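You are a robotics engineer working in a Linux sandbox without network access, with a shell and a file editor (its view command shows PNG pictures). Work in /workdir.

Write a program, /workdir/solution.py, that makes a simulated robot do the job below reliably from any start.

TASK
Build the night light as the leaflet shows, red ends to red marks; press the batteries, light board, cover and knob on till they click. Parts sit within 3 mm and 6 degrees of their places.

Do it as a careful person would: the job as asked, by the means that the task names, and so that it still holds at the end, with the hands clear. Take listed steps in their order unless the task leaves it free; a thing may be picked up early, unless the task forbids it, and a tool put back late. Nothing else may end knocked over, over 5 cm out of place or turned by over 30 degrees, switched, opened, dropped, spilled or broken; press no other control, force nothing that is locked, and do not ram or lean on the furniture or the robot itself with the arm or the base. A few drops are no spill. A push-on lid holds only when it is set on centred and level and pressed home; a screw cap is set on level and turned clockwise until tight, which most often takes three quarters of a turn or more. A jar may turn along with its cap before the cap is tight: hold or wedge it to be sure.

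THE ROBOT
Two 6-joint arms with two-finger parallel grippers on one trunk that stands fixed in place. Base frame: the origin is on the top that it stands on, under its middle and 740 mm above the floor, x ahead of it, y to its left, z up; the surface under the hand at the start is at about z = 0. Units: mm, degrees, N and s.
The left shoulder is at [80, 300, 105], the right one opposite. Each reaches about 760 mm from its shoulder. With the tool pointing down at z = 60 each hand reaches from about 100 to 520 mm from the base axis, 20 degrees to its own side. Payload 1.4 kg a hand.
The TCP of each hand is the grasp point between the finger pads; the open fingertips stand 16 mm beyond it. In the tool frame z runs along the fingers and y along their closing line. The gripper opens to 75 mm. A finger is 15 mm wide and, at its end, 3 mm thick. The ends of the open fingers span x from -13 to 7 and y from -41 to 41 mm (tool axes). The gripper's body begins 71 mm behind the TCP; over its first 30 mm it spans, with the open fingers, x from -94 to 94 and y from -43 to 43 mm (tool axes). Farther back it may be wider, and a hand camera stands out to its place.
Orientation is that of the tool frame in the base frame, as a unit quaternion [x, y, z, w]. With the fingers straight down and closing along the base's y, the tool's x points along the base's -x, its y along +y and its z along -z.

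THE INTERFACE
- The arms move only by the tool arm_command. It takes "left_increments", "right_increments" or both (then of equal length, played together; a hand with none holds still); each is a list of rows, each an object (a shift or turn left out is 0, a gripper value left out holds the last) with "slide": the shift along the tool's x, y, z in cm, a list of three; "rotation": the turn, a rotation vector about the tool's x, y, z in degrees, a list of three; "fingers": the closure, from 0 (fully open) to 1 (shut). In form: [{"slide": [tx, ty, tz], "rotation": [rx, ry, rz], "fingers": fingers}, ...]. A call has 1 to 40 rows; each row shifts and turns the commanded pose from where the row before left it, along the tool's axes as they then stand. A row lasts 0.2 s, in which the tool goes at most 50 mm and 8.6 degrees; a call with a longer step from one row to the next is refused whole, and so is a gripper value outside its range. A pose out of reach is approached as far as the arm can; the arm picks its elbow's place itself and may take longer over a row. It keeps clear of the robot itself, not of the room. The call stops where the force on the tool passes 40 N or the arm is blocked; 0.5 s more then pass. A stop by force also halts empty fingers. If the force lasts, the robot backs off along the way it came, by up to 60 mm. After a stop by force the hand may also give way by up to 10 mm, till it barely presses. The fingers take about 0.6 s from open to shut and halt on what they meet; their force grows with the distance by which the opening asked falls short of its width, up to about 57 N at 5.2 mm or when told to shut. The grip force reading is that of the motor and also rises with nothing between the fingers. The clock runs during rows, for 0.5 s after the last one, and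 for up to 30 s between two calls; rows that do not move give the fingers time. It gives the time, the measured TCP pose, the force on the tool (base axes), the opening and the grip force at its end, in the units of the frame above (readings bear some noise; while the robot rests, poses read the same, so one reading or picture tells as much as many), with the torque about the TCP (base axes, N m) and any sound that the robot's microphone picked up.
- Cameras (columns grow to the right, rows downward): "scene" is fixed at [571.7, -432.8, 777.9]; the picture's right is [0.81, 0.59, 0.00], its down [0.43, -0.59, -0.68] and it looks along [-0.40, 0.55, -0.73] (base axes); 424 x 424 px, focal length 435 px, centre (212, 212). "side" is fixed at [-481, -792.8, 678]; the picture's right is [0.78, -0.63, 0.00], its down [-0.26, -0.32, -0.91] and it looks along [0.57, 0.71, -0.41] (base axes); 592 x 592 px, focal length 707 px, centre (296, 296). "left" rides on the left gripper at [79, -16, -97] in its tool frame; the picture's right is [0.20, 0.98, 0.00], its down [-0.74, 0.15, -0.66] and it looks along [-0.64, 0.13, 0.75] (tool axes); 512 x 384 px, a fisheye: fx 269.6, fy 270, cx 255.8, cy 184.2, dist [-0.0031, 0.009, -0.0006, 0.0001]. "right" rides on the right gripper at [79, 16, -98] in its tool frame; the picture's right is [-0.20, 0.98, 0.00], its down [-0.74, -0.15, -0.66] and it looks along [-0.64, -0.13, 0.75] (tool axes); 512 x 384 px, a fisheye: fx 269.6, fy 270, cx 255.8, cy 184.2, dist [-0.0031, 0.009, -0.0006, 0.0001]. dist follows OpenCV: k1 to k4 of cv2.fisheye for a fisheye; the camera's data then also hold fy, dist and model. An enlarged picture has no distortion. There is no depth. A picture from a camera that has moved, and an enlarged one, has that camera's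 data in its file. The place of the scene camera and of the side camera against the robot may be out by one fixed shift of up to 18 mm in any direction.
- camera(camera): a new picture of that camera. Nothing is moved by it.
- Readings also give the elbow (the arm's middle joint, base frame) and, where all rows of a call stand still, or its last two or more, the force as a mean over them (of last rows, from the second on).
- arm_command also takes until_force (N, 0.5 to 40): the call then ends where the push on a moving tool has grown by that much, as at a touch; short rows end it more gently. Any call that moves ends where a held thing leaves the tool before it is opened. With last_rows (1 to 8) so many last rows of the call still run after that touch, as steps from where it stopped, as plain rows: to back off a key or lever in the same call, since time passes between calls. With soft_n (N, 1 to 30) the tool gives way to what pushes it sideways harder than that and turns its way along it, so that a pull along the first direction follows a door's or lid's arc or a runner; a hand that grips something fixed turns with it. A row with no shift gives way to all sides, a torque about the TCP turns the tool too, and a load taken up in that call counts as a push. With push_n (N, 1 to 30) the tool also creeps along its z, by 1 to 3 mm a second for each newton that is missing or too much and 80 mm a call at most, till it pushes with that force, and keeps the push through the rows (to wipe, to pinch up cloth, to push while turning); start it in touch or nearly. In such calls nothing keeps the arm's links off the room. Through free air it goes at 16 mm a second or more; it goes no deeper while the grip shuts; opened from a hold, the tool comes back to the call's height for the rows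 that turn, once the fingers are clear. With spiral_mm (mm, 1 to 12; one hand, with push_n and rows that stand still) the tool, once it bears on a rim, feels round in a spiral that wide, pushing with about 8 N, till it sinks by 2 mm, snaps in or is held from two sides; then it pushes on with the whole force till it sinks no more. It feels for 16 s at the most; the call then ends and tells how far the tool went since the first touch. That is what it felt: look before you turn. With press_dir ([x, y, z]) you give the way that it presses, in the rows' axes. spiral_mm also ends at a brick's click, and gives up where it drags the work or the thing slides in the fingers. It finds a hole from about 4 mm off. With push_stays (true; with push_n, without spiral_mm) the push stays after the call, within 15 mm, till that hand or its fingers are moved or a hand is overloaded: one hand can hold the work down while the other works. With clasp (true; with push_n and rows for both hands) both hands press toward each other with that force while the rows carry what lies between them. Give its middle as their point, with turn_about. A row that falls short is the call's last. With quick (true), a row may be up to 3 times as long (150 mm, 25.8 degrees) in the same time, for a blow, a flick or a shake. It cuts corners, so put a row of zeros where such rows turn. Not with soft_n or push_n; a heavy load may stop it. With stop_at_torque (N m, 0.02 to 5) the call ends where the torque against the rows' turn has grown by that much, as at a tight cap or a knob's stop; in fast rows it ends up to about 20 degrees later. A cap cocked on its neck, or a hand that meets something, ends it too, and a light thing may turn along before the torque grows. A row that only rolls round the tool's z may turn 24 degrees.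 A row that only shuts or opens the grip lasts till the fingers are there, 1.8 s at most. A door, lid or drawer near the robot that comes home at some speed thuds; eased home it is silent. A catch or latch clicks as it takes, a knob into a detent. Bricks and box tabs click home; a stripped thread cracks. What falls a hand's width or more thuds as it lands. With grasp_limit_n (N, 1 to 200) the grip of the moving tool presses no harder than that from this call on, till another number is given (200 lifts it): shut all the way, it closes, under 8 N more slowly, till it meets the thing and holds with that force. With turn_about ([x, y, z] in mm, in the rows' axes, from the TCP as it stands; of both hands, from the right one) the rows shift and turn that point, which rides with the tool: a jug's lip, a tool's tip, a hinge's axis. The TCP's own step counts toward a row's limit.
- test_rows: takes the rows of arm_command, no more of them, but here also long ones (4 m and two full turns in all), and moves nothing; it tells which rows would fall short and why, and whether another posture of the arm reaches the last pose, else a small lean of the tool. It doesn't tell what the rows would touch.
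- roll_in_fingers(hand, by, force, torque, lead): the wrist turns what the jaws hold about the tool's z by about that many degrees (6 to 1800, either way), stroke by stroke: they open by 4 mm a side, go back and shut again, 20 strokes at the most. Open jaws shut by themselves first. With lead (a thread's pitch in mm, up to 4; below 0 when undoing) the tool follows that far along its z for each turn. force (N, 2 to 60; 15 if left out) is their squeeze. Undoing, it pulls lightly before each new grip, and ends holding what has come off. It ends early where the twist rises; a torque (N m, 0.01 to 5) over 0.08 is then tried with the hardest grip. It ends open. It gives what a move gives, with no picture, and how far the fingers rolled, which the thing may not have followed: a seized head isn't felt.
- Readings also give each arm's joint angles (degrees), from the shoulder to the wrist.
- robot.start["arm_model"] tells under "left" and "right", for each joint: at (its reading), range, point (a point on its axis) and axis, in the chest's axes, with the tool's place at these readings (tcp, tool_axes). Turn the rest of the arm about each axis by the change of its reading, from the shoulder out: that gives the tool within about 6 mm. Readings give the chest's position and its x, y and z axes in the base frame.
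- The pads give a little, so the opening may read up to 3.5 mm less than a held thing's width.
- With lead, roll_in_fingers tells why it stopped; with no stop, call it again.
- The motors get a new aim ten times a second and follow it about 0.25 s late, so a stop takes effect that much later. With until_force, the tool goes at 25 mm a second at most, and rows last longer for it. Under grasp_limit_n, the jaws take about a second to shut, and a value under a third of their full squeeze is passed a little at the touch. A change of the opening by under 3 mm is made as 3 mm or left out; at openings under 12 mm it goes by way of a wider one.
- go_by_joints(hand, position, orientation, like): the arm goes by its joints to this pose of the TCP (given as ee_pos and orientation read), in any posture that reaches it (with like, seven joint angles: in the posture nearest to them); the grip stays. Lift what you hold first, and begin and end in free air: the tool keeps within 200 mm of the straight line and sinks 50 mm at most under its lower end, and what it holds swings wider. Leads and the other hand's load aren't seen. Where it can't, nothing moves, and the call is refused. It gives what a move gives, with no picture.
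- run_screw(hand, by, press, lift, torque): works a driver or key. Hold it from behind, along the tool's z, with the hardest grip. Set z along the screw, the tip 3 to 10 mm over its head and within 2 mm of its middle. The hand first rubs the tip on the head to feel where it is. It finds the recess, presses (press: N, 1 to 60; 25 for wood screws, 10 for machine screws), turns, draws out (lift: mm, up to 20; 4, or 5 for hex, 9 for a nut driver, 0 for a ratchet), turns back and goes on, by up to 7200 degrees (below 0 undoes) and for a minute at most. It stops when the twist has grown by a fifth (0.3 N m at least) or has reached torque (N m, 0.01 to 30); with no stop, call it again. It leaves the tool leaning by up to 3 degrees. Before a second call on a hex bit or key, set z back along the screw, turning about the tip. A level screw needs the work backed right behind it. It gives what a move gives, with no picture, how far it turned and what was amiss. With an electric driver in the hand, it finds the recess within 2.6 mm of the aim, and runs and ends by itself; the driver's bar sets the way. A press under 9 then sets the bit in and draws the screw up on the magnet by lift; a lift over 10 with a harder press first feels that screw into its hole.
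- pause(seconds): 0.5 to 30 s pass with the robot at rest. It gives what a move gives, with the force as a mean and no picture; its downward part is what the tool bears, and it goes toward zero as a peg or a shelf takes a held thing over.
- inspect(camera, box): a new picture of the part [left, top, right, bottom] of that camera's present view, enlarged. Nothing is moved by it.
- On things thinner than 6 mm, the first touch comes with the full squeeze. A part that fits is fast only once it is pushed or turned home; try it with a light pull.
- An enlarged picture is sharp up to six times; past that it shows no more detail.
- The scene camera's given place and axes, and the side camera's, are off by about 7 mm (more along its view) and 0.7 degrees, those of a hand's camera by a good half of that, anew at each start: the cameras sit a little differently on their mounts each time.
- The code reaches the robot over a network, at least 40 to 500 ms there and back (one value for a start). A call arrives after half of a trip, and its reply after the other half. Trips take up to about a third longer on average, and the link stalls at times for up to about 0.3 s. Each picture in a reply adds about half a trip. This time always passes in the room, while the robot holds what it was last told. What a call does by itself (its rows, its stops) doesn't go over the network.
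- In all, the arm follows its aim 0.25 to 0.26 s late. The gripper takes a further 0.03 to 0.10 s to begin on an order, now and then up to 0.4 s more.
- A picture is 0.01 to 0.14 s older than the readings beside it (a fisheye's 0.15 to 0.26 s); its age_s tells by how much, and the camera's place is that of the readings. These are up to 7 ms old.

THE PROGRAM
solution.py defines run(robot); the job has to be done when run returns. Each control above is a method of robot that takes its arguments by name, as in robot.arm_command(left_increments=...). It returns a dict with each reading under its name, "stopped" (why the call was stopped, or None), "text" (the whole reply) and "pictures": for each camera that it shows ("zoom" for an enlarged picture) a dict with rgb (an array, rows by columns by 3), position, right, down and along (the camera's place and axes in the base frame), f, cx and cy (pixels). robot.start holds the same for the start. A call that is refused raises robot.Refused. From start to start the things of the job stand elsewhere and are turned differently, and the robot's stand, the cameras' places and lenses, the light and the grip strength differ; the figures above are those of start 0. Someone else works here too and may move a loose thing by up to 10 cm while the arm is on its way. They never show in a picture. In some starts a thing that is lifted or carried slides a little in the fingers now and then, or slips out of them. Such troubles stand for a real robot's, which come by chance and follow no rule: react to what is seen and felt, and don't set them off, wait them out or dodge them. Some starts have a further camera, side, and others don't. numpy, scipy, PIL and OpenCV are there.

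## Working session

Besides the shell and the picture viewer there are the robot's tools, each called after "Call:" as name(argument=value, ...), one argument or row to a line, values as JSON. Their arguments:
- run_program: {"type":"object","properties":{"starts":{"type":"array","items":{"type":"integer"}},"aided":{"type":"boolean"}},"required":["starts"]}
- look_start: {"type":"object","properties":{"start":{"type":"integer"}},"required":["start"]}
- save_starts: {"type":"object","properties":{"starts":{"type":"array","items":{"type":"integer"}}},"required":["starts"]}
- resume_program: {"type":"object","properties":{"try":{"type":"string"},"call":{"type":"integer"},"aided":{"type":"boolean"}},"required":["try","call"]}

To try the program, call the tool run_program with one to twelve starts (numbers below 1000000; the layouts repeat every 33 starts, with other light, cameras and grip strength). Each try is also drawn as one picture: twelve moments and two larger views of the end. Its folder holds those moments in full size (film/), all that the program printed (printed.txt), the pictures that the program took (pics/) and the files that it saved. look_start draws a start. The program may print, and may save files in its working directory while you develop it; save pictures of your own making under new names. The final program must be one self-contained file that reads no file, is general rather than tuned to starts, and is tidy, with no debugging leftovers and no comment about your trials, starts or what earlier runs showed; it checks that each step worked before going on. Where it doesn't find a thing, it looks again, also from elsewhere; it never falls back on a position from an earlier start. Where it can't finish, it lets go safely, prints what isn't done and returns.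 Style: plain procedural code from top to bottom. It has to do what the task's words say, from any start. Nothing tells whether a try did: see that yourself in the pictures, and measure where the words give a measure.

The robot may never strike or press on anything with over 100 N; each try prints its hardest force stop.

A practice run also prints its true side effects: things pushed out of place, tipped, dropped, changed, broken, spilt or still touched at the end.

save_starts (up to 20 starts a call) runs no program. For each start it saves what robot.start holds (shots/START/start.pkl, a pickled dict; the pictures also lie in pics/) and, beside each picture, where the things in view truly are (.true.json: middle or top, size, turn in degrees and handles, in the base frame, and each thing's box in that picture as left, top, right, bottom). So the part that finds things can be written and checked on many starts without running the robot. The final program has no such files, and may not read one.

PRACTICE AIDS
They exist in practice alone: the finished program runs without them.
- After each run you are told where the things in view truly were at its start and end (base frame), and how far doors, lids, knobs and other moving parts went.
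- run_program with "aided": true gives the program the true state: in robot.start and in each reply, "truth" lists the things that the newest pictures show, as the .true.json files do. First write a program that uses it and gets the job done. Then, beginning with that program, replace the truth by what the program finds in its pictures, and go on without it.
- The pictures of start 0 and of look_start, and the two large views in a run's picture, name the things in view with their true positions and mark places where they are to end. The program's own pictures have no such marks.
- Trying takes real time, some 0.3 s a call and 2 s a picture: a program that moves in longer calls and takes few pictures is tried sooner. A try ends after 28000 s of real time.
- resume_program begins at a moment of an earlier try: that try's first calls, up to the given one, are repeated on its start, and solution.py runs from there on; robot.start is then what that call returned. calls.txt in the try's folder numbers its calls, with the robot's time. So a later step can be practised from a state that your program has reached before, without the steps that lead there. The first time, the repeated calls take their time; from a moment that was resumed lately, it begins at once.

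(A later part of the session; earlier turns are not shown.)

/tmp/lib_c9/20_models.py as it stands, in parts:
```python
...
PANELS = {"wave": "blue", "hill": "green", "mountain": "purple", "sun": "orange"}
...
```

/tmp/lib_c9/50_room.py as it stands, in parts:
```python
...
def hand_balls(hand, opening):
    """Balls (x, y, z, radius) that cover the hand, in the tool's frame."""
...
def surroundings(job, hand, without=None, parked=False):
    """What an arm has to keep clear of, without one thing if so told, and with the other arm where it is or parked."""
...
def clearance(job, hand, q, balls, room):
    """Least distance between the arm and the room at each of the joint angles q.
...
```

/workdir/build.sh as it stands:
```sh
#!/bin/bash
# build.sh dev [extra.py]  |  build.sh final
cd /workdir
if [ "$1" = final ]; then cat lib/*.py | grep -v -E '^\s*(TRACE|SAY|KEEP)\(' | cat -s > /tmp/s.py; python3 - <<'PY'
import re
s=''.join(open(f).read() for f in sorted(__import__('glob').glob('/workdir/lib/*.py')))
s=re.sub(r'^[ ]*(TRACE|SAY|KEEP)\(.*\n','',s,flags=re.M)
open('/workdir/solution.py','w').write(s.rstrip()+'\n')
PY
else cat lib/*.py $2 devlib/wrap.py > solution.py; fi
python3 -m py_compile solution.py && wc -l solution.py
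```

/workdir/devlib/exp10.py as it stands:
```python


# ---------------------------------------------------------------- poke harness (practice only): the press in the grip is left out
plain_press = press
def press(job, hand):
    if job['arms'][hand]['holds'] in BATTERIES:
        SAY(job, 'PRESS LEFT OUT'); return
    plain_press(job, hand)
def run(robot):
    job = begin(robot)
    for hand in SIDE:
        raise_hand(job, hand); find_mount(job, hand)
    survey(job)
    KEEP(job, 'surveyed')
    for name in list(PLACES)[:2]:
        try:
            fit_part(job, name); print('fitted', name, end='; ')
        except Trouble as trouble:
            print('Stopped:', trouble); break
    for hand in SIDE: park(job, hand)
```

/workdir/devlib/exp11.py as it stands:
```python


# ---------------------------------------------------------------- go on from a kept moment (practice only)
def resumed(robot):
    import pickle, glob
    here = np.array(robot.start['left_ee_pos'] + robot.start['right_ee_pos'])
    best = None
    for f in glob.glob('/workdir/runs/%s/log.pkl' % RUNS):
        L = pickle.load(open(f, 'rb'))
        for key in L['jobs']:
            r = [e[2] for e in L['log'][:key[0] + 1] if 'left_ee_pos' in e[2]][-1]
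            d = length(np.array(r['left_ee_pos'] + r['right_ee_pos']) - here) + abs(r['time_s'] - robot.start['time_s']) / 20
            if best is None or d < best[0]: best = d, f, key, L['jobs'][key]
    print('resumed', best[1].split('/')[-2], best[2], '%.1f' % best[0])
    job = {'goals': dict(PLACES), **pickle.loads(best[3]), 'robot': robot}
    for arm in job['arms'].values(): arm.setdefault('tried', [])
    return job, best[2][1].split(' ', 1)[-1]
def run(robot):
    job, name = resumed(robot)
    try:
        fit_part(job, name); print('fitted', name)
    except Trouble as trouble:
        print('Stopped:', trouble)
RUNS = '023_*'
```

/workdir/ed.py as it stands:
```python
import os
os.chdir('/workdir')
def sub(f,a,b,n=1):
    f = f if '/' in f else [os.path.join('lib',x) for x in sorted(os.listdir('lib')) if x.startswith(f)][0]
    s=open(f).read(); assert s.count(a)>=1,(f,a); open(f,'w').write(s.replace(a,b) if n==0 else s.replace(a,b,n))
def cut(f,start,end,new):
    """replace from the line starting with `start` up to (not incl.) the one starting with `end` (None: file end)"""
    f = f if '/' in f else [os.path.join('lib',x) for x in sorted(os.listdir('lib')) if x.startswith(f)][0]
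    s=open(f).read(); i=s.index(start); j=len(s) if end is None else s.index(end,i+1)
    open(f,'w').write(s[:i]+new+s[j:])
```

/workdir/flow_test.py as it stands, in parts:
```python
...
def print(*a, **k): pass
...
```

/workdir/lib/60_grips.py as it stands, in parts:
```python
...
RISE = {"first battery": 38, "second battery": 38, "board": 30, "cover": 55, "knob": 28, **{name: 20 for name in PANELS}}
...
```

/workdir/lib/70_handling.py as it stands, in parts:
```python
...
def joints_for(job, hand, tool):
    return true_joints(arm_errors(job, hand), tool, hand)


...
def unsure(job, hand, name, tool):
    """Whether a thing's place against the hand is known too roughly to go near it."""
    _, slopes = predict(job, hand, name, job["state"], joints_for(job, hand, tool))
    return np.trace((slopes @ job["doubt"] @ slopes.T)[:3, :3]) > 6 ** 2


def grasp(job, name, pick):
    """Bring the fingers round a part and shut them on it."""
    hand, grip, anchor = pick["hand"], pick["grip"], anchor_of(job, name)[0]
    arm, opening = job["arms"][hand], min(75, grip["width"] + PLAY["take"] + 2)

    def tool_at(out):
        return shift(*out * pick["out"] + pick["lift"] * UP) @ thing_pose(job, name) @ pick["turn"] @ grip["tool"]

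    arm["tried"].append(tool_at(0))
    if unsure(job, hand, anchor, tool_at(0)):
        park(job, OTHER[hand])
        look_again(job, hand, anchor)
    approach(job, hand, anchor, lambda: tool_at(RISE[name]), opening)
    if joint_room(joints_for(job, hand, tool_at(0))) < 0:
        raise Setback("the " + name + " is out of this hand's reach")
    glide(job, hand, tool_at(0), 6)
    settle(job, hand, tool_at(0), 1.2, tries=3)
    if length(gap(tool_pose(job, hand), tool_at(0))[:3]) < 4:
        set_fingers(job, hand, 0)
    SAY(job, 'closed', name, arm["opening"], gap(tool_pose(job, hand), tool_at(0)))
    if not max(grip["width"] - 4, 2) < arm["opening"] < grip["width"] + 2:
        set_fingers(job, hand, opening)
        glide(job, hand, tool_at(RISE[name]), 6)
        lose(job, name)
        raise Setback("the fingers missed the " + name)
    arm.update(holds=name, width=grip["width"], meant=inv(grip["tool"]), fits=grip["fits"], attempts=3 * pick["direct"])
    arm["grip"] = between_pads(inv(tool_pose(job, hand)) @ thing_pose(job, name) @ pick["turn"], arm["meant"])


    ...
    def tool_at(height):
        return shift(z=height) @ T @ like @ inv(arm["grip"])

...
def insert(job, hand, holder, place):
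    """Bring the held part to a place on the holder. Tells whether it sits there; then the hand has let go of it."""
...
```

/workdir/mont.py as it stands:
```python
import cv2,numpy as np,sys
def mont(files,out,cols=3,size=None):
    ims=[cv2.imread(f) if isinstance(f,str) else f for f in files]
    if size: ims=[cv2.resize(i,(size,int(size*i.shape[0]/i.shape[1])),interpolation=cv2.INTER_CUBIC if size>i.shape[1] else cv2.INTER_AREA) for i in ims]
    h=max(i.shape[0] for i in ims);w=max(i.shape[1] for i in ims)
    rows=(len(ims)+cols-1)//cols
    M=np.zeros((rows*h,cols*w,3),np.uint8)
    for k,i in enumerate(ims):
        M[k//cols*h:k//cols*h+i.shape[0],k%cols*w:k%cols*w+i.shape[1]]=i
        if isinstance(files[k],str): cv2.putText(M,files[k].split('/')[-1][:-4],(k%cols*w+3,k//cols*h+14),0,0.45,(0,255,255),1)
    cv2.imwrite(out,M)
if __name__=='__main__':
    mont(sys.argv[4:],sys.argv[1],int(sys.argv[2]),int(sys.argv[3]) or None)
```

Call:
resume_program(
  try="023_start22",
  call=234,
  aided=true,
)

```text
start 22: the program ran to its end; ended at 583 s after 58 calls; force stops 0; side effects: none; picture: runs/030_start22/film.png
truly, at the start (base frame, mm): lamp base middle [312.0, -202.0, 27.0], turned 169.0 degrees; wave panel middle [130.0, -420.0, 31.0], turned -88.0 degrees; hill panel middle [176.0, -418.0, 43.0], turned -88.0 degrees; mountain panel middle [222.0, -417.0, 56.0], turned -88.0 degrees; sun panel middle [267.0, -416.0, 70.0], turned -88.0 degrees; battery middle [350.0, 60.0, 7.0], turned 152.0 degrees; battery middle [432.0, 32.0, 7.0], turned -14.0 degrees; light board middle [459.0, 156.0, 8.0], turned -159.0 degrees; slotted cover middle [206.0, 19.0, 22.0], turned -39.0 degrees; dimmer knob middle [30.0, 174.0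, 9.0], turned -46.0 degrees; panel rack middle [199.0, -418.0, 10.0], turned -88.0 degrees; battery rest middle [260.0, 230.0, 7.0], turned 0.0 degrees
truly, at the end (base frame, mm): lamp base middle [313.0, -202.0, 27.0], turned 169.0 degrees; wave panel middle [130.0, -420.0, 31.0], turned -88.0 degrees; hill panel middle [176.0, -418.0, 43.0], turned -88.0 degrees; mountain panel middle [222.0, -417.0, 56.0], turned -88.0 degrees; sun panel middle [267.0, -416.0, 70.0], turned -88.0 degrees; light board middle [309.0, -220.0, 24.0], turned 169.0 degrees; slotted cover middle [313.0, -202.0, 32.0], turned 169.0 degrees; dimmer knob middle [318.0, -174.0, 51.0], turned -64.0 degrees; panel rack middle [199.0, -418.0, 10.0], turned -88.0 degrees; leaflet middle [612.0, -226.0, 133.0], turned -92.0 degrees; battery rest middle [260.0, 230.0, 7.0], turned 0.0 degrees
resumed 023_start22 (234, 'dropped knob') 0.3
fitted knob
calls 58 cpu 8
```

```bash
cd /workdir
tail -32 devlib/exp5.py; ./build.sh dev devlib/exp5.py
```

```text
    if arm['holds'] and arm['holds'] == DROP['armed']:
        joints = np.array(joints)
        P = frames(np.vstack([arm['aim'], joints]), hand)[-1][:, :3, 3]
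        gone = np.cumsum(length(np.diff(P, axis=0)))
        if gone[-1] > DROP['after']:
            k = int(np.argmax(gone > DROP['after'])); name = arm['holds']; DROP['armed'] = None
            if k: plain_send(job, hand, joints[:k])
            arm['holds'] = None
            rest = joints[k:k + 3]
            plain_send(job, hand, rest, 14)
            job['last seen'][name] = held_pose(job, hand)[:3, 3]
            SAY(job, 'DROPPED', name, held_pose(job, hand)[:3, 3])
            raise Setback('test drop')
        DROP['after'] -= gone[-1]
    return plain_send(job, hand, joints, opening, **options)
def run(robot):
    job = begin(robot)
    rnd = np.random.default_rng(int(abs(robot.start['left_ee_pos'][0] * 1000 + robot.start['right_ee_pos'][2] * 77)))
    for hand in SIDE:
        raise_hand(job, hand); find_mount(job, hand)
    survey(job)
    KEEP(job, 'surveyed')
    for name in PANELS:
        DROP.update(armed=name, after=rnd.uniform(15, 150))
        try:
            fit_part(job, name); print('fitted', name)
        except Trouble as trouble:
            print('Stopped:', trouble); SAY(job, 'TROUBLE', trouble); KEEP(job, 'trouble')
            for hand, arm in job['arms'].items():
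                if arm['holds']: let_go(job, hand)
            break
    for hand in SIDE: park(job, hand)
2269 solution.py
```

Call:
run_program(
  starts=[4,6,7,8,0,10],
  aided=true,
)

```text
start 4: the program ran to its end; ended at 1166 s after 495 calls; force stops 0; side effects: none; picture: runs/031_start4/film.png
truly, at the start (base frame, mm): lamp base middle [196.0, 72.0, 27.0], turned 158.0 degrees; wave panel middle [184.0, -224.0, 31.0], turned -64.0 degrees; hill panel middle [225.0, -203.0, 43.0], turned -64.0 degrees; mountain panel middle [267.0, -183.0, 56.0], turned -64.0 degrees; sun panel middle [307.0, -163.0, 70.0], turned -64.0 degrees; battery middle [502.0, 328.0, 7.0], turned 163.0 degrees; battery middle [404.0, 334.0, 7.0], turned 54.0 degrees; light board middle [379.0, 565.0, 8.0], turned 49.0 degrees; slotted cover middle [275.0, 244.0, 22.0], turned -175.0 degrees; dimmer knob middle [334.0, -6.0, 9.0], turned 108.0 degrees; panel rack middle [246.0, -193.0, 10.0], turned -64.0 degrees; battery rest middle [260.0, 430.0, 7.0], turned 0.0 degrees; leaflet middle [573.0, 43.0, 133.0], turned -96.0 degrees
truly, at the end (base frame, mm): lamp base middle [196.0, 72.0, 27.0], turned 158.0 degrees; wave panel middle [268.0, 245.0, 55.0], turned -175.0 degrees; hill panel middle [269.0, 234.0, 67.0], turned 4.0 degrees; mountain panel middle [270.0, 223.0, 80.0], turned 5.0 degrees; sun panel middle [270.0, 212.0, 94.0], turned 4.0 degrees; battery middle [502.0, 328.0, 7.0], turned 163.0 degrees; battery middle [404.0, 334.0, 7.0], turned 54.0 degrees; light board middle [379.0, 565.0, 8.0], turned 49.0 degrees; slotted cover middle [268.0, 248.0, 22.0], turned -176.0 degrees; dimmer knob middle [334.0, -6.0, 9.0], turned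 108.0 degrees; battery rest middle [260.0, 430.0, 7.0], turned 0.0 degrees; panel rack middle [258.0, -207.0, 10.0], turned -66.0 degrees
Trying again: test drop
Trying again: the fingers missed the wave
Trying again: the fingers missed the wave
Trying again: the fingers missed the wave
Trying again: the fingers missed the wave
Trying again: the fingers missed the wave
Trying again: the fingers missed the wave
Trying again: the fingers missed the wave
Trying again: the fingers missed the wave
Trying again: the fingers missed the wave
Trying again: the fingers missed the wave
Trying again: the fingers missed the wave
Trying again: the fingers missed the wave
Trying again: the fingers missed the wave
Trying again: the wave is not where it was
Trying again: the wave slipped out of the fingers
fitted wave
Trying again: the rack has moved
Trying again: test drop
fitted hill
Trying again: test drop
fitted mountain
Trying again: the fingers missed the sun
Trying again: test drop
fitted sun
calls 495 cpu 198

start 6: the program ran to its end; ended at 849 s after 363 calls; force stops 0; side effects: none; picture: runs/031_start6/film.png
truly, at the start (base frame, mm): lamp base middle [299.0, 93.0, 27.0], turned 176.0 degrees; wave panel middle [257.0, -182.0, 31.0], turned -91.0 degrees; hill panel middle [303.0, -183.0, 43.0], turned -91.0 degrees; mountain panel middle [349.0, -184.0, 56.0], turned -91.0 degrees; sun panel middle [393.0, -185.0, 70.0], turned -91.0 degrees; battery middle [543.0, 371.0, 7.0], turned 109.0 degrees; battery middle [172.0, 102.0, 7.0], turned 138.0 degrees; light board middle [113.0, 22.0, 8.0], turned 46.0 degrees; slotted cover middle [301.0, 255.0, 22.0], turned 170.0 degrees; dimmer knob middle [424.0, 328.0, 9.0], turned 139.0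 degrees; panel rack middle [326.0, -184.0, 10.0], turned -91.0 degrees; battery rest middle [260.0, 430.0, 7.0], turned 0.0 degrees; leaflet middle [612.0, 103.0, 133.0], turned -88.0 degrees
truly, at the end (base frame, mm): lamp base middle [299.0, 93.0, 27.0], turned 176.0 degrees; wave panel middle [293.0, 256.0, 55.0], turned 169.0 degrees; hill panel middle [291.0, 245.0, 67.0], turned -11.0 degrees; mountain panel middle [289.0, 234.0, 80.0], turned -11.0 degrees; sun panel middle [287.0, 224.0, 94.0], turned -11.0 degrees; battery middle [543.0, 371.0, 7.0], turned 109.0 degrees; battery middle [172.0, 102.0, 7.0], turned 138.0 degrees; light board middle [113.0, 22.0, 8.0], turned 46.0 degrees; slotted cover middle [294.0, 258.0, 22.0], turned 169.0 degrees; dimmer knob middle [424.0, 328.0, 9.0], turned 139.0 degrees; battery rest middle [260.0, 430.0, 7.0], turned 0.0 degrees; panel rack middle [324.0, -186.0, 10.0], turned -91.0 degrees
Trying again: test drop
Trying again: the wave is not where it was
Trying again: the wave is not where it was
fitted wave
Trying again: test drop
fitted hill
Trying again: test drop
Trying again: the fingers missed the mountain
Trying again: the fingers missed the mountain
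fitted mountain
Trying again: test drop
Trying again: the fingers missed the sun
fitted sun
calls 363 cpu 131

start 7: the program ran to its end; ended at 708 s after 295 calls; force stops 1, the hardest at 40 N; side effects: none; picture: runs/031_start7/film.png
truly, at the start (base frame, mm): lamp base middle [277.0, 158.0, 27.0], turned 91.0 degrees; wave panel middle [257.0, -100.0, 31.0], turned -73.0 degrees; hill panel middle [301.0, -87.0, 43.0], turned -73.0 degrees; mountain panel middle [345.0, -73.0, 56.0], turned -73.0 degrees; sun panel middle [388.0, -61.0, 70.0], turned -73.0 degrees; battery middle [367.0, 505.0, 7.0], turned 147.0 degrees; battery middle [166.0, 608.0, 7.0], turned -7.0 degrees; light board middle [433.0, 541.0, 8.0], turned 102.0 degrees; slotted cover middle [199.0, 392.0, 22.0], turned -101.0 degrees; dimmer knob middle [401.0, 341.0, 9.0], turned 17.0 degrees; battery rest middle [260.0, 530.0, 7.0], turned 0.0 degrees; panel rack middle [323.0, -80.0, 10.0], turned -73.0 degrees
truly, at the end (base frame, mm): lamp base middle [277.0, 158.0, 27.0], turned 91.0 degrees; wave panel middle [196.0, 381.0, 55.0], turned 78.0 degrees; hill panel middle [207.0, 379.0, 67.0], turned 78.0 degrees; mountain panel middle [218.0, 377.0, 80.0], turned -102.0 degrees; sun panel middle [228.0, 374.0, 94.0], turned 78.0 degrees; battery middle [367.0, 505.0, 7.0], turned 147.0 degrees; battery middle [166.0, 608.0, 7.0], turned -7.0 degrees; light board middle [433.0, 541.0, 8.0], turned 102.0 degrees; slotted cover middle [194.0, 381.0, 22.0], turned -102.0 degrees; dimmer knob middle [401.0, 341.0, 9.0], turned 17.0 degrees; battery rest middle [260.0, 530.0, 7.0], turned 0.0 degrees; panel rack middle [320.0, -81.0, 10.0], turned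 -73.0 degrees; leaflet middle [612.0, 238.0, 133.0], turned -95.0 degrees
Trying again: test drop
fitted wave
Trying again: test drop
fitted hill
Trying again: test drop
fitted mountain
Trying again: the fingers missed the sun
Trying again: test drop
Trying again: the fingers missed the sun
fitted sun
calls 295 cpu 81

start 8: the program ran to its end; ended at 554 s after 293 calls; force stops 0; side effects: none; picture: runs/031_start8/film.png
truly, at the start (base frame, mm): lamp base middle [352.0, -79.0, 27.0], turned 48.0 degrees; wave panel middle [404.0, -356.0, 31.0], turned -10.0 degrees; hill panel middle [413.0, -310.0, 43.0], turned -10.0 degrees; mountain panel middle [421.0, -265.0, 56.0], turned -10.0 degrees; sun panel middle [429.0, -221.0, 70.0], turned -10.0 degrees; battery middle [153.0, 191.0, 7.0], turned -69.0 degrees; battery middle [122.0, 138.0, 7.0], turned 15.0 degrees; light board middle [247.0, -242.0, 8.0], turned -96.0 degrees; slotted cover middle [206.0, 22.0, 22.0], turned 104.0 degrees; dimmer knob middle [67.0, -73.0, 9.0], turned 59.0 degrees; panel rack middle [417.0, -288.0, 10.0], turned -10.0 degrees; leaflet middle [526.0, 135.0, 133.0], turned -35.0 degrees; battery rest middle [21.0, 134.0, 7.0], turned 45.0 degrees
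truly, at the end (base frame, mm): lamp base middle [352.0, -79.0, 27.0], turned 48.0 degrees; wave panel middle [196.0, 30.0, 55.0], turned 105.0 degrees; hill panel middle [186.0, 27.0, 67.0], turned 105.0 degrees; mountain panel middle [175.0, 24.0, 80.0], turned -75.0 degrees; sun panel middle [164.0, 22.0, 94.0], turned -75.0 degrees; battery middle [153.0, 191.0, 7.0], turned -69.0 degrees; battery middle [122.0, 138.0, 7.0], turned 15.0 degrees; light board middle [247.0, -242.0, 8.0], turned -96.0 degrees; slotted cover middle [198.0, 31.0, 22.0], turned 105.0 degrees; dimmer knob middle [67.0, -73.0, 9.0], turned 59.0 degrees; panel rack middle [417.0, -288.0, 10.0], turned -10.0 degrees; battery rest middle [21.0, 134.0, 7.0], turned 45.0 degrees; leaflet middle [526.0, 135.0, 133.0], turned -35.0 degrees
Trying again: test drop
fitted wave
Trying again: test drop
fitted hill
Trying again: test drop
Trying again: the mountain has moved
fitted mountain
Trying again: test drop
fitted sun
calls 293 cpu 93

start 0: the program ran to its end; ended at 735 s after 324 calls; force stops 0; side effects: none; picture: runs/031_start0/film.png
truly, at the start (base frame, mm): lamp base middle [151.0, 56.0, 27.0], turned -4.0 degrees; wave panel middle [187.0, -81.0, 31.0], turned -106.0 degrees; hill panel middle [231.0, -93.0, 43.0], turned -106.0 degrees; mountain panel middle [275.0, -106.0, 56.0], turned -106.0 degrees; sun panel middle [318.0, -118.0, 70.0], turned -106.0 degrees; battery middle [368.0, 323.0, 7.0], turned -68.0 degrees; battery middle [228.0, 531.0, 7.0], turned -123.0 degrees; light board middle [171.0, 288.0, 8.0], turned 144.0 degrees; slotted cover middle [390.0, 78.0, 22.0], turned -78.0 degrees; dimmer knob middle [297.0, 187.0, 9.0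], turned -89.0 degrees; battery rest middle [260.0, 430.0, 7.0], turned 0.0 degrees; panel rack middle [253.0, -99.0, 10.0], turned -106.0 degrees; leaflet middle [591.0, 16.0, 133.0], turned -87.0 degrees
truly, at the end (base frame, mm): lamp base middle [151.0, 56.0, 27.0], turned -4.0 degrees; wave panel middle [395.0, 70.0, 55.0], turned -79.0 degrees; hill panel middle [406.0, 72.0, 67.0], turned -79.0 degrees; mountain panel middle [416.0, 74.0, 80.0], turned 101.0 degrees; sun panel middle [427.0, 77.0, 94.0], turned -78.0 degrees; battery middle [368.0, 323.0, 7.0], turned -68.0 degrees; battery middle [228.0, 531.0, 7.0], turned -123.0 degrees; light board middle [171.0, 288.0, 8.0], turned 144.0 degrees; slotted cover middle [393.0, 69.0, 22.0], turned -79.0 degrees; dimmer knob middle [297.0, 187.0, 9.0], turned -89.0 degrees; battery rest middle [260.0, 430.0, 7.0], turned 0.0 degrees; panel rack middle [253.0, -99.0, 10.0], turned -105.0 degrees
Trying again: test drop
fitted wave
Trying again: test drop
fitted hill
Trying again: test drop
fitted mountain
Trying again: test drop
Trying again: the fingers missed the sun
Trying again: the sun slipped out of the fingers
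fitted sun
calls 324 cpu 97

start 10: the program ran to its end; ended at 894 s after 347 calls; force stops 0; side effects: none; picture: runs/031_start10/film.png
truly, at the start (base frame, mm): lamp base middle [297.0, 207.0, 27.0], turned -13.0 degrees; wave panel middle [119.0, -11.0, 31.0], turned -62.0 degrees; hill panel middle [160.0, 10.0, 43.0], turned -62.0 degrees; mountain panel middle [201.0, 32.0, 56.0], turned -62.0 degrees; sun panel middle [240.0, 52.0, 70.0], turned -62.0 degrees; battery middle [82.0, 624.0, 7.0], turned 62.0 degrees; battery middle [222.0, 428.0, 7.0], turned -67.0 degrees; light board middle [350.0, 414.0, 8.0], turned -136.0 degrees; slotted cover middle [453.0, 664.0, 22.0], turned 78.0 degrees; dimmer knob middle [446.0, 296.0, 9.0], turned -8.0 degrees; leaflet middle [615.0, 242.0, 133.0], turned -85.0 degrees; panel rack middle [180.0, 21.0, 10.0], turned -62.0 degrees; battery rest middle [260.0, 630.0, 7.0], turned 0.0 degrees
truly, at the end (base frame, mm): lamp base middle [297.0, 207.0, 27.0], turned -13.0 degrees; wave panel middle [450.0, 663.0, 55.0], turned 78.0 degrees; hill panel middle [440.0, 666.0, 67.0], turned 78.0 degrees; mountain panel middle [429.0, 668.0, 80.0], turned 78.0 degrees; sun panel middle [415.0, 671.0, 94.0], turned 78.0 degrees; battery middle [82.0, 624.0, 7.0], turned 62.0 degrees; battery middle [222.0, 428.0, 7.0], turned -67.0 degrees; light board middle [350.0, 414.0, 8.0], turned -136.0 degrees; slotted cover middle [453.0, 663.0, 22.0], turned 78.0 degrees; dimmer knob middle [446.0, 296.0, 9.0], turned -8.0 degrees; battery rest middle [260.0, 630.0, 7.0], turned 0.0 degrees; panel rack middle [181.0, 14.0, 10.0], turned -60.0 degrees
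Trying again: test drop
fitted wave
Trying again: test drop
Trying again: the fingers missed the hill
Trying again: the hill is not where it was
Trying again: the hill is not where it was
fitted hill
Trying again: test drop
fitted mountain
Trying again: the fingers missed the sun
Trying again: test drop
fitted sun
calls 347 cpu 115
```

```bash
cd /workdir; grep -c "missed" runs/018*/said.txt runs/016*/said.txt | grep -v ":0"; for s in 4 7 10; do echo "-- $s"; grep -B9 -m1 "missed the sun" runs/031_start$s/said.txt | cut -c1-190; done; echo; grep -E "=====|closed|SETBACK|STOPPED" runs/031_start4/said.txt | head -50 | cut -c1-150
```

```text
runs/018_start49/said.txt:1
runs/018_start55/said.txt:5
runs/018_start57/said.txt:2
-- 4
[423 1010s] down mountain [-1.1 -0.6  1.2] [ 0.3 -0.   2.8]
[427 1015s]   #112 observe mountain share 0.76 n 91 odd 2 moved [ 1.3  0.9  0.4 -0.1 -0.3  0.2]
[427 1015s] ===== sun left score 120 True out [0. 0. 1.] pitch 35
[429 1022s]   MOVED? rack 57.850809716969046
[429 1022s]   #113 observe rack share 0.66 n 120 odd 49 moved [ 3.1 -3.5 -2.9 -2.  -0.9 -1.1]
[431 1023s]   MOVED? rack 41.079893737401825
[431 1023s]   #114 observe rack share 0.68 n 127 odd 41 moved [ 2.5 -0.9 -3.  -1.8 -0.4 -0.5]
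[435 1029s]     unsettled [ 3.1 -1.2  2.  -0.1  0.3  0. ]
[435 1029s] closed sun 17.9 [-3.7  0.3 -4.  -0.2 -0.3 -0.1]
[437 1032s] SETBACK the fingers missed the sun
-- 7
[194 455s] down mountain [ 2.1 -0.2  9.1] [0.9 0.5 1. ]
[195 457s] down mountain [ 3.3 -0.8  3.9] [-0.5 -0.4 -0. ]
[196 459s] down mountain [ 2.5 -1.4 -0.7] [-1.6 -3.3  4. ]
[200 464s]   #58 observe mountain share 0.63 n 57 odd 6 moved [ 2.8  0.9 -0.4  0.9  0.6 -0.4]
[200 464s] ===== sun left score 134 True out [0. 0. 1.] pitch 20
[202 473s]   #59 observe rack share 0.74 n 150 odd 27 moved [ 2.3 -0.9  2.6  1.1  0.3 -0.1]
[204 475s]   #60 observe rack share 0.62 n 134 odd 7 moved [ 0.1 -0.8 -1.1 -0.4  0.5 -0.5]
[208 483s]     unsettled [-0.9 -0.5 -1.4 -0.  -0.1  0.4]
[208 483s] closed sun 18.4 [ 1.  -0.3  4.   0.1  0.2 -0.1]
[210 487s] SETBACK the fingers missed the sun
-- 10
[245 641s] down mountain [-6.4 -1.  11.1] [1.7 1.1 0.7]
[246 643s] down mountain [-0.7 -0.7 12.1] [-2.6 -2.1 -1.8]
[247 644s] down mountain [ 4.1 -1.2 11.9] [-2.  -2.  -1.4]
[248 647s] down mountain [ 5.4 -3.2  5.6] [3.  2.6 0.6]
[249 649s] down mountain [ 2.7 -3.2 -0.3] [3.5 3.1 2.1]
[253 654s]   #72 observe mountain share 0.84 n 72 odd 11 moved [ 3.  -3.1 -0.6  0.  -0.1  0.1]
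[253 654s] ===== sun left score 120 True out [0. 0. 1.] pitch 35
[255 664s]   #73 observe rack share 0.75 n 131 odd 7 moved [-1.1 -1.2 -0.7  0.4 -0.2  0.5]
[258 670s] closed sun 0.0 [ 0.6 -0.2 -0.2  0.1  0.2  0.1]
[260 674s] SETBACK the fingers missed the sun

[60 119s] ===== wave left score 119 True out [0. 0. 1.] pitch 25
[68 136s] closed wave 3.1 [-0.3  1.4 -0.6 -0.1 -0.1  0.2]
[72 142s] SETBACK test drop
[78 162s] ===== wave right score -593 False out [ 0. -1.  0.] pitch 15
[82 179s] closed wave 51.9 [ 1.3 -1.7  0.2  0.2  0.  -0.1]
[84 182s] SETBACK the fingers missed the wave
[89 195s] ===== wave right score -233 False out [ 0. -1.  0.] pitch 0
[95 212s] closed wave 51.9 [ 0.1  1.9  0.4 -0.3 -0.  -0.1]
[97 215s] SETBACK the fingers missed the wave
[102 226s] ===== wave right score -264 False out [ 0. -1.  0.] pitch 30
[109 246s] closed wave 51.9 [ 0.9  2.7  1.1 -0.7  0.4  0.1]
[111 249s] SETBACK the fingers missed the wave
[116 260s] ===== wave left score -653 False out [ 0. -1.  0.] pitch 30
[127 294s] closed wave 51.9 [ 2.2 -0.1  1.1  0.1  0.5 -0.2]
[129 297s] SETBACK the fingers missed the wave
[136 317s] ===== wave right score -593 False out [ 0. -1.  0.] pitch 30
[141 334s] closed wave 36.3 [-0.8 -0.3 -0.2  0.   0.2 -0.4]
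[143 337s] SETBACK the fingers missed the wave
[154 364s] ===== wave right score -293 False out [ 0. -1.  0.] pitch 30
[161 379s] closed wave 0.0 [ 2.   2.1 -1.6 -0.3  0.2 -0.4]
[163 382s] SETBACK the fingers missed the wave
[168 396s] ===== wave right score -644 False out [ 0. -1.  0.] pitch 45
[173 409s] closed wave 33.1 [ 0.3 -0.7 -0.3  0.   0.  -0.2]
[175 412s] SETBACK the fingers missed the wave
[180 425s] ===== wave right score -350 False out [ 0. -1.  0.] pitch 45
[184 436s] closed wave 33.5 [ 0.8 -0.6  0.5 -0.1 -0.   0.1]
[186 440s] SETBACK the fingers missed the wave
[191 452s] ===== wave right score -378 False out [ 0. -1.  0.] pitch 45
[197 466s] closed wave 33.5 [ 1.1  0.3  0.5 -0.  -0.   0.1]
[199 469s] SETBACK the fingers missed the wave
[208 492s] ===== wave right score -412 False out [ 0. -1.  0.] pitch 45
[213 506s] closed wave 33.5 [ 1.  -0.  -0.5 -0.1 -0.3  0.1]
[215 509s] SETBACK the fingers missed the wave
[220 522s] ===== wave right score -456 False out [ 0. -1.  0.] pitch 45
[226 536s] closed wave 33.1 [ 0.2 -0.3  0.3  0.  -0.1  0.5]
[228 539s] SETBACK the fingers missed the wave
[233 557s] ===== wave right score -433 False out [ 0. -1.  0.] pitch 30
[239 576s] closed wave 33.1 [ 0.2 -0.6  0.7  0.   0.  -0.2]
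[241 580s] SETBACK the fingers missed the wave
[246 594s] ===== wave right score -484 False out [ 0. -1.  0.] pitch 30
[250 607s] closed wave 0.0 [-1.8  2.1  2.1 -0.3 -1.   0.4]
[252 610s] SETBACK the fingers missed the wave
[263 640s] ===== wave right score -265 False out [ 0. -1.  0.] pitch 15
[269 653s] closed wave 29.6 [ 1.1  1.2  0.7 -0.2  0.3  0.2]
[272 668s] ===== handover wave left score 102 True out [0. 0. 1.]
[274 675s]   STOPPED stopped in row 27 (right hand): the held thing left the tool; the commanded pose is now the measured one 62.8
[277 683s] SETBACK the wave is not where it was
[278 691s] SETBACK the wave slipped out of the fingers
[284 710s] ===== wave left score -202 False out [ 0. -1.  0.] pitch 0
[288 722s] closed wave 47.6 [-0.4  0.1  0.1  0.1 -0.1  0.1]
```

```bash
cd /workdir && python3 - <<'EOF'
from ed import *
sub('70', '''< arm["opening"] < grip["width"] + 2:''', '''< arm["opening"] < grip["width"] + 5:''')
EOF
for s in 49 55 57; do echo "-- $s"; grep -B5 "missed" runs/018_start$s/said.txt | grep -E "=====|observe|closed|unsettled|missed" | cut -c1-150; done; rm -f v/*.png; python3 mont.py v/a.png 5 320 runs/031_start4/t11[34].jpg runs/031_start7/t059.jpg runs/031_start7/t060.jpg runs/031_start10/t073.jpg
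```

```text
-- 49
[310 576s]   #86 observe mountain share 0.58 n 74 odd 2 moved [ 0.8 -1.  -0.6  0.1 -0.3 -0.7]
[310 576s] ===== sun left score 89 True out [0. 0. 1.] pitch 55
[312 584s]   #87 observe rack share 0.81 n 89 odd 18 moved [-0.7 -0.4 -1.3  1.3 -0.2  0.2]
[316 590s]     unsettled [ 0.4  1.5  1.4  0.1 -0.2 -0. ]
[316 590s] closed sun 18.0 [ 4.2 -0.   2.9  0.4  0.2 -0.4]
[318 593s] SETBACK the fingers missed the sun
-- 55
[181 316s]   #56 observe knob share 0.90 n 27 odd 4 moved [12.5 29.9  2.8  0.3  0.2 -0.7]
[184 321s]   #57 observe knob share 0.87 n 103 odd 8 moved [-1.5 -1.   2.   0.  -0.3  3.7]
[186 322s]   #58 observe knob share 0.89 n 119 odd 10 moved [-0.9  0.1  2.1 -0.  -0.6  4.2]
[190 329s]     unsettled [-3.  17.8 14.9 -3.  -0.5 -0.6]
[190 329s] closed knob 36.2 [-3.2 17.9 15.  -2.9 -0.5 -0.8]
[192 332s] SETBACK the fingers missed the knob
[200 351s]   #60 observe knob share 0.94 n 77 odd 2 moved [ 1.   0.3  1.6 -0.5 -2.3 -1.9]
[205 362s]   #62 observe knob share 0.92 n 66 odd 5 moved [ -2.4 -10.3   4.9  -2.8   1.2  -1.1]
[210 373s]     unsettled [-12.1  -3.4   6.1   0.6  -1.8   0.4]
[210 373s] closed knob 36.0 [-12.4  -3.1   5.4   0.8  -1.6   0.4]
[212 376s] SETBACK the fingers missed the knob
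[219 394s] ===== knob left score 109 True out [0. 0. 1.] pitch 20
[222 408s]   #65 observe knob share 0.64 n 67 odd 6 moved [-2.2  2.1  4.5 -3.   0.6 -0.5]
[224 410s]   #66 observe knob share 0.77 n 94 odd 1 moved [-0.7  0.9  3.6  0.4 -0.7  0.4]
[228 415s]     unsettled [-5.6 -1.8  3.1  0.2 -1.   0.1]
[228 415s] closed knob 36.0 [-5.9 -2.   1.8  0.5 -0.9  0.2]
[230 418s] SETBACK the fingers missed the knob
[233 421s] ===== knob left score 109 True out [0. 0. 1.] pitch 20
[235 425s]   #68 observe knob share 0.69 n 75 odd 1 moved [-0.4 -0.2  3.1 -0.9 -0.3 -0.7]
[237 426s]   #69 observe knob share 0.75 n 92 odd 2 moved [-0.5  0.7  3.3 -1.2 -0.2  0.5]
[241 432s]     unsettled [-4.2 -2.4 -0.1  0.4 -0.8  0.1]
[241 432s] closed knob 36.0 [-4.2 -2.  -0.   0.4 -0.7 -0. ]
[243 436s] SETBACK the fingers missed the knob
[246 439s] ===== knob right score 130 True out [0. 0. 1.] pitch 15
[250 453s]   #71 observe knob share 0.84 n 97 odd 2 moved [0.2 0.6 3.1 0.4 0.4 1.4]
[252 454s]   #72 observe knob share 0.85 n 106 odd 6 moved [0.5 1.  2.9 0.6 0.2 0.4]
[256 461s]     unsettled [-5.7 15.  14.4 -2.2 -0.4 -0.6]
[256 461s] closed knob 36.2 [-4.8 14.8 14.4 -2.4  0.  -0.6]
[258 464s] SETBACK the fingers missed the knob
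-- 57
[787 1207s] ===== sun right score 102 True out [0. 0. 1.] pitch 45
[789 1213s]   #201 observe rack share 0.77 n 121 odd 9 moved [ 0.5 -1.8  0.5  0.3 -0.2 -0.6]
[791 1215s]   #202 observe rack share 0.68 n 105 odd 22 moved [ 0.6 -0.5 -0.1  0.8  0.4 -1. ]
[795 1223s]     unsettled [25.8 16.6  4.4 -3.6  4.9  3.5]
[795 1223s] closed sun 17.8 [25.4 17.8  3.5 -3.9  5.1  3.6]
[797 1226s] SETBACK the fingers missed the sun
[922 1426s] ===== sun right score 103 True out [0. 0. 1.] pitch 40
[924 1430s]   #235 observe rack share 0.65 n 117 odd 29 moved [-0.7 -3.2 -0.2  1.  -0.6 -1.1]
[927 1435s] closed sun 0.0 [-1.2  0.5 -0.  -0.2 -0.2 -0.4]
[929 1439s] SETBACK the fingers missed the sun
```

View /workdir/v/a.png

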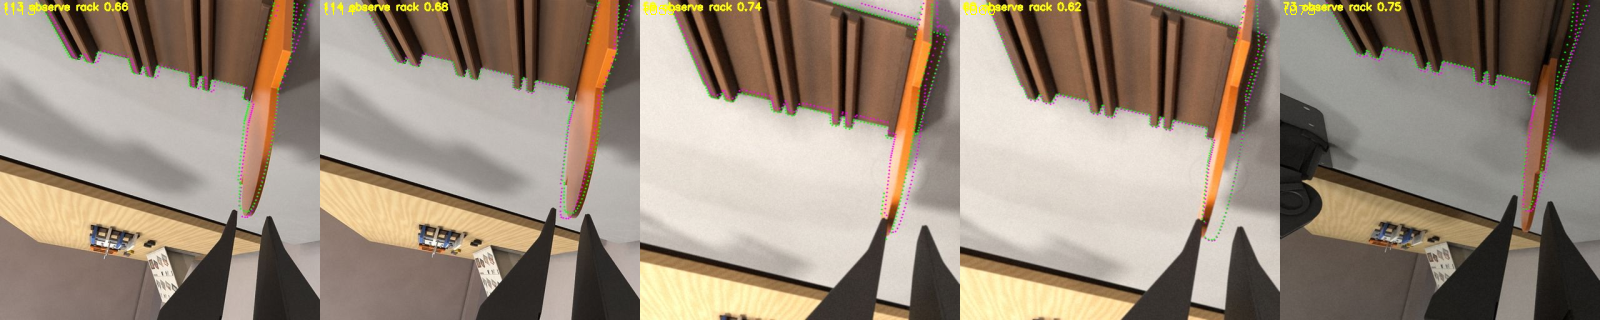

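```bash
cd /workdir && grep -n -E "===== knob|SETBACK|found|STOPPED" runs/018_start55/said.txt | sed -n '1,60p' | tail -28 | cut -c1-150; rm -f v/*.png; python3 mont.py v/a.png 4 380 runs/018_start55/t05[68].jpg runs/018_start55/t06[269].jpg runs/018_start55/t07[256].jpg
```

```text
48:[45 66s]   #21 found 0.25 False knob share 0.15 n 6 odd -1 moved [ 52.5 -27.7  12.9  -1.   -0.5   0.9]
52:[52 80s]   #22 found 0.84 True knob share 0.92 n 45 odd 0 moved [ 1.4 -4.5  5.4  0.5  0.4  0.5]
54:[57 91s]   #23 found 0.88 True rest share 0.92 n 112 odd 0 moved [  2.6   3.8   2.9   0.1  -0.  -12.9]
108:[172 295s] ===== knob left score 110 True out [0. 0. 1.] pitch 25
110:[175 303s] SETBACK the knob is not where it was
112:[178 306s]   #55 found 0.83 True knob share 0.82 n 64 odd 4 moved [-1.2 -0.1  0.7 -1.9  1.8 -7.8]
113:[178 306s] ===== knob right score 146 True out [0. 0. 1.] pitch 0
119:[192 332s] SETBACK the fingers missed the knob
121:[197 344s]   #59 found 0.76 True knob share 0.75 n 61 odd 1 moved [-1.1  0.3 -0.3  0.3 -1.6 -2.2]
122:[197 344s] ===== knob left score 109 True out [0. 0. 1.] pitch 25
128:[212 376s] SETBACK the fingers missed the knob
130:[216 380s]   #63 found 0.49 True knob share 0.73 n 62 odd 38 moved [ 0.8  1.7  4.6 10.9 -4.6 -1.3]
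131:[216 380s] ===== knob right score 116 True out [0. 0. 1.] pitch 35
133:[219 394s] SETBACK the knob has moved
134:[219 394s] ===== knob left score 109 True out [0. 0. 1.] pitch 20
139:[230 418s] SETBACK the fingers missed the knob
141:[233 421s]   #67 found 0.83 True knob share 0.93 n 89 odd 1 moved [-2.3 -1.8  5.  -1.2 -0.6  1.1]
142:[233 421s] ===== knob left score 109 True out [0. 0. 1.] pitch 20
147:[243 436s] SETBACK the fingers missed the knob
149:[246 439s]   #70 found 0.51 True knob share 0.88 n 81 odd 2 moved [-0.2  0.2  3.1 -1.1 -1.5 -0.4]
150:[246 439s] ===== knob right score 130 True out [0. 0. 1.] pitch 15
155:[258 464s] SETBACK the fingers missed the knob
157:[263 477s]   #73 found 0.55 True knob share 0.79 n 58 odd 3 moved [ 0.7 -0.2  3.3  0.6 -2.5  0.6]
158:[263 477s] ===== knob left score 108 True out [0. 0. 1.] pitch 20
166:[281 508s] ===== knob right score 146 True out [0. 0. 1.] pitch 0
169:[286 525s] SETBACK the knob is not where it was
171:[290 528s]   #80 found 0.89 True knob share 0.87 n 71 odd 1 moved [ 0.  -0.2  0.6  0.5 -0.4  0.6]
172:[290 528s] ===== knob right score 146 True out [0. 0. 1.] pitch 0
```

View /workdir/v/a.png

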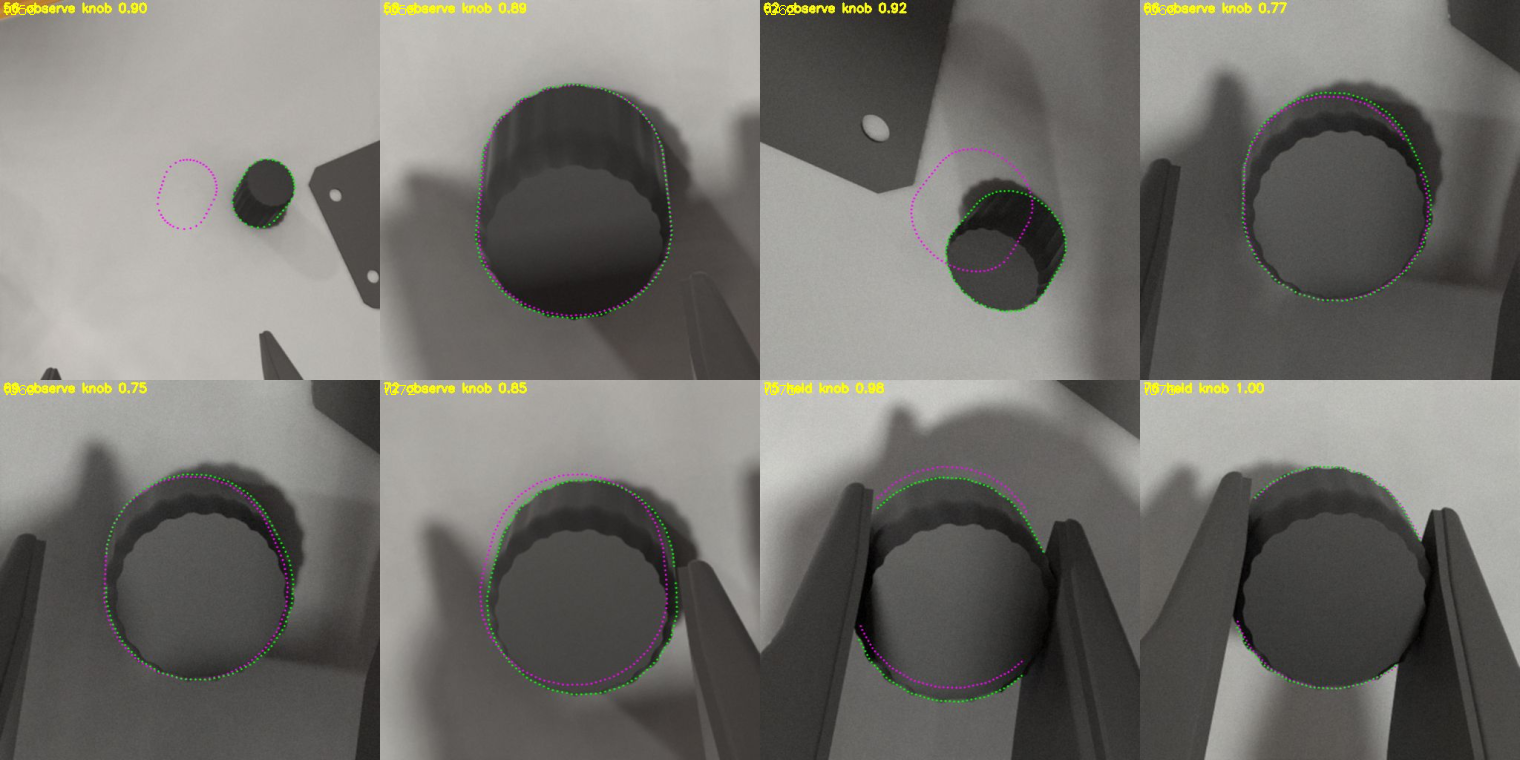

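```bash
cd /workdir && python3 - <<'EOF'
from ed import *
sub('70', '''    arm["tried"].append(tool_at(0))
    if unsure(job, hand, anchor, tool_at(0)):''', '''    arm["tried"].append(tool_at(0))
    if name in PANELS and grip["width"] < 10:
        q, room = joints_for(job, hand, np.array([tool_at(0), tool_at(RISE[name])])), surroundings(job, hand, name, parked=True)
        opening += 12 * (clearance(job, hand, q, hand_balls(hand, opening + 18)[:48], room).min() > 0)
    if unsure(job, hand, anchor, tool_at(0)):''')
EOF
python3 - <<'EOF'
import sys; sys.path.insert(0,'/workdir')
from lib import *
print(len(hand_balls('left', 20)), hand_balls('left', 20)[[29,30,35,36,47,48]])
EOF
./build.sh dev
```

```text
59 [[  2.   14.4 -13.    5. ]
 [-35.  -17.  -24.    8. ]
 [  0.   17.  -24.    8. ]
 [-45.  -20.  -36.   11. ]
 [ -5.   24.  -52.   17. ]
 [-76.  -27.  -78.   25. ]]
2233 solution.py
```

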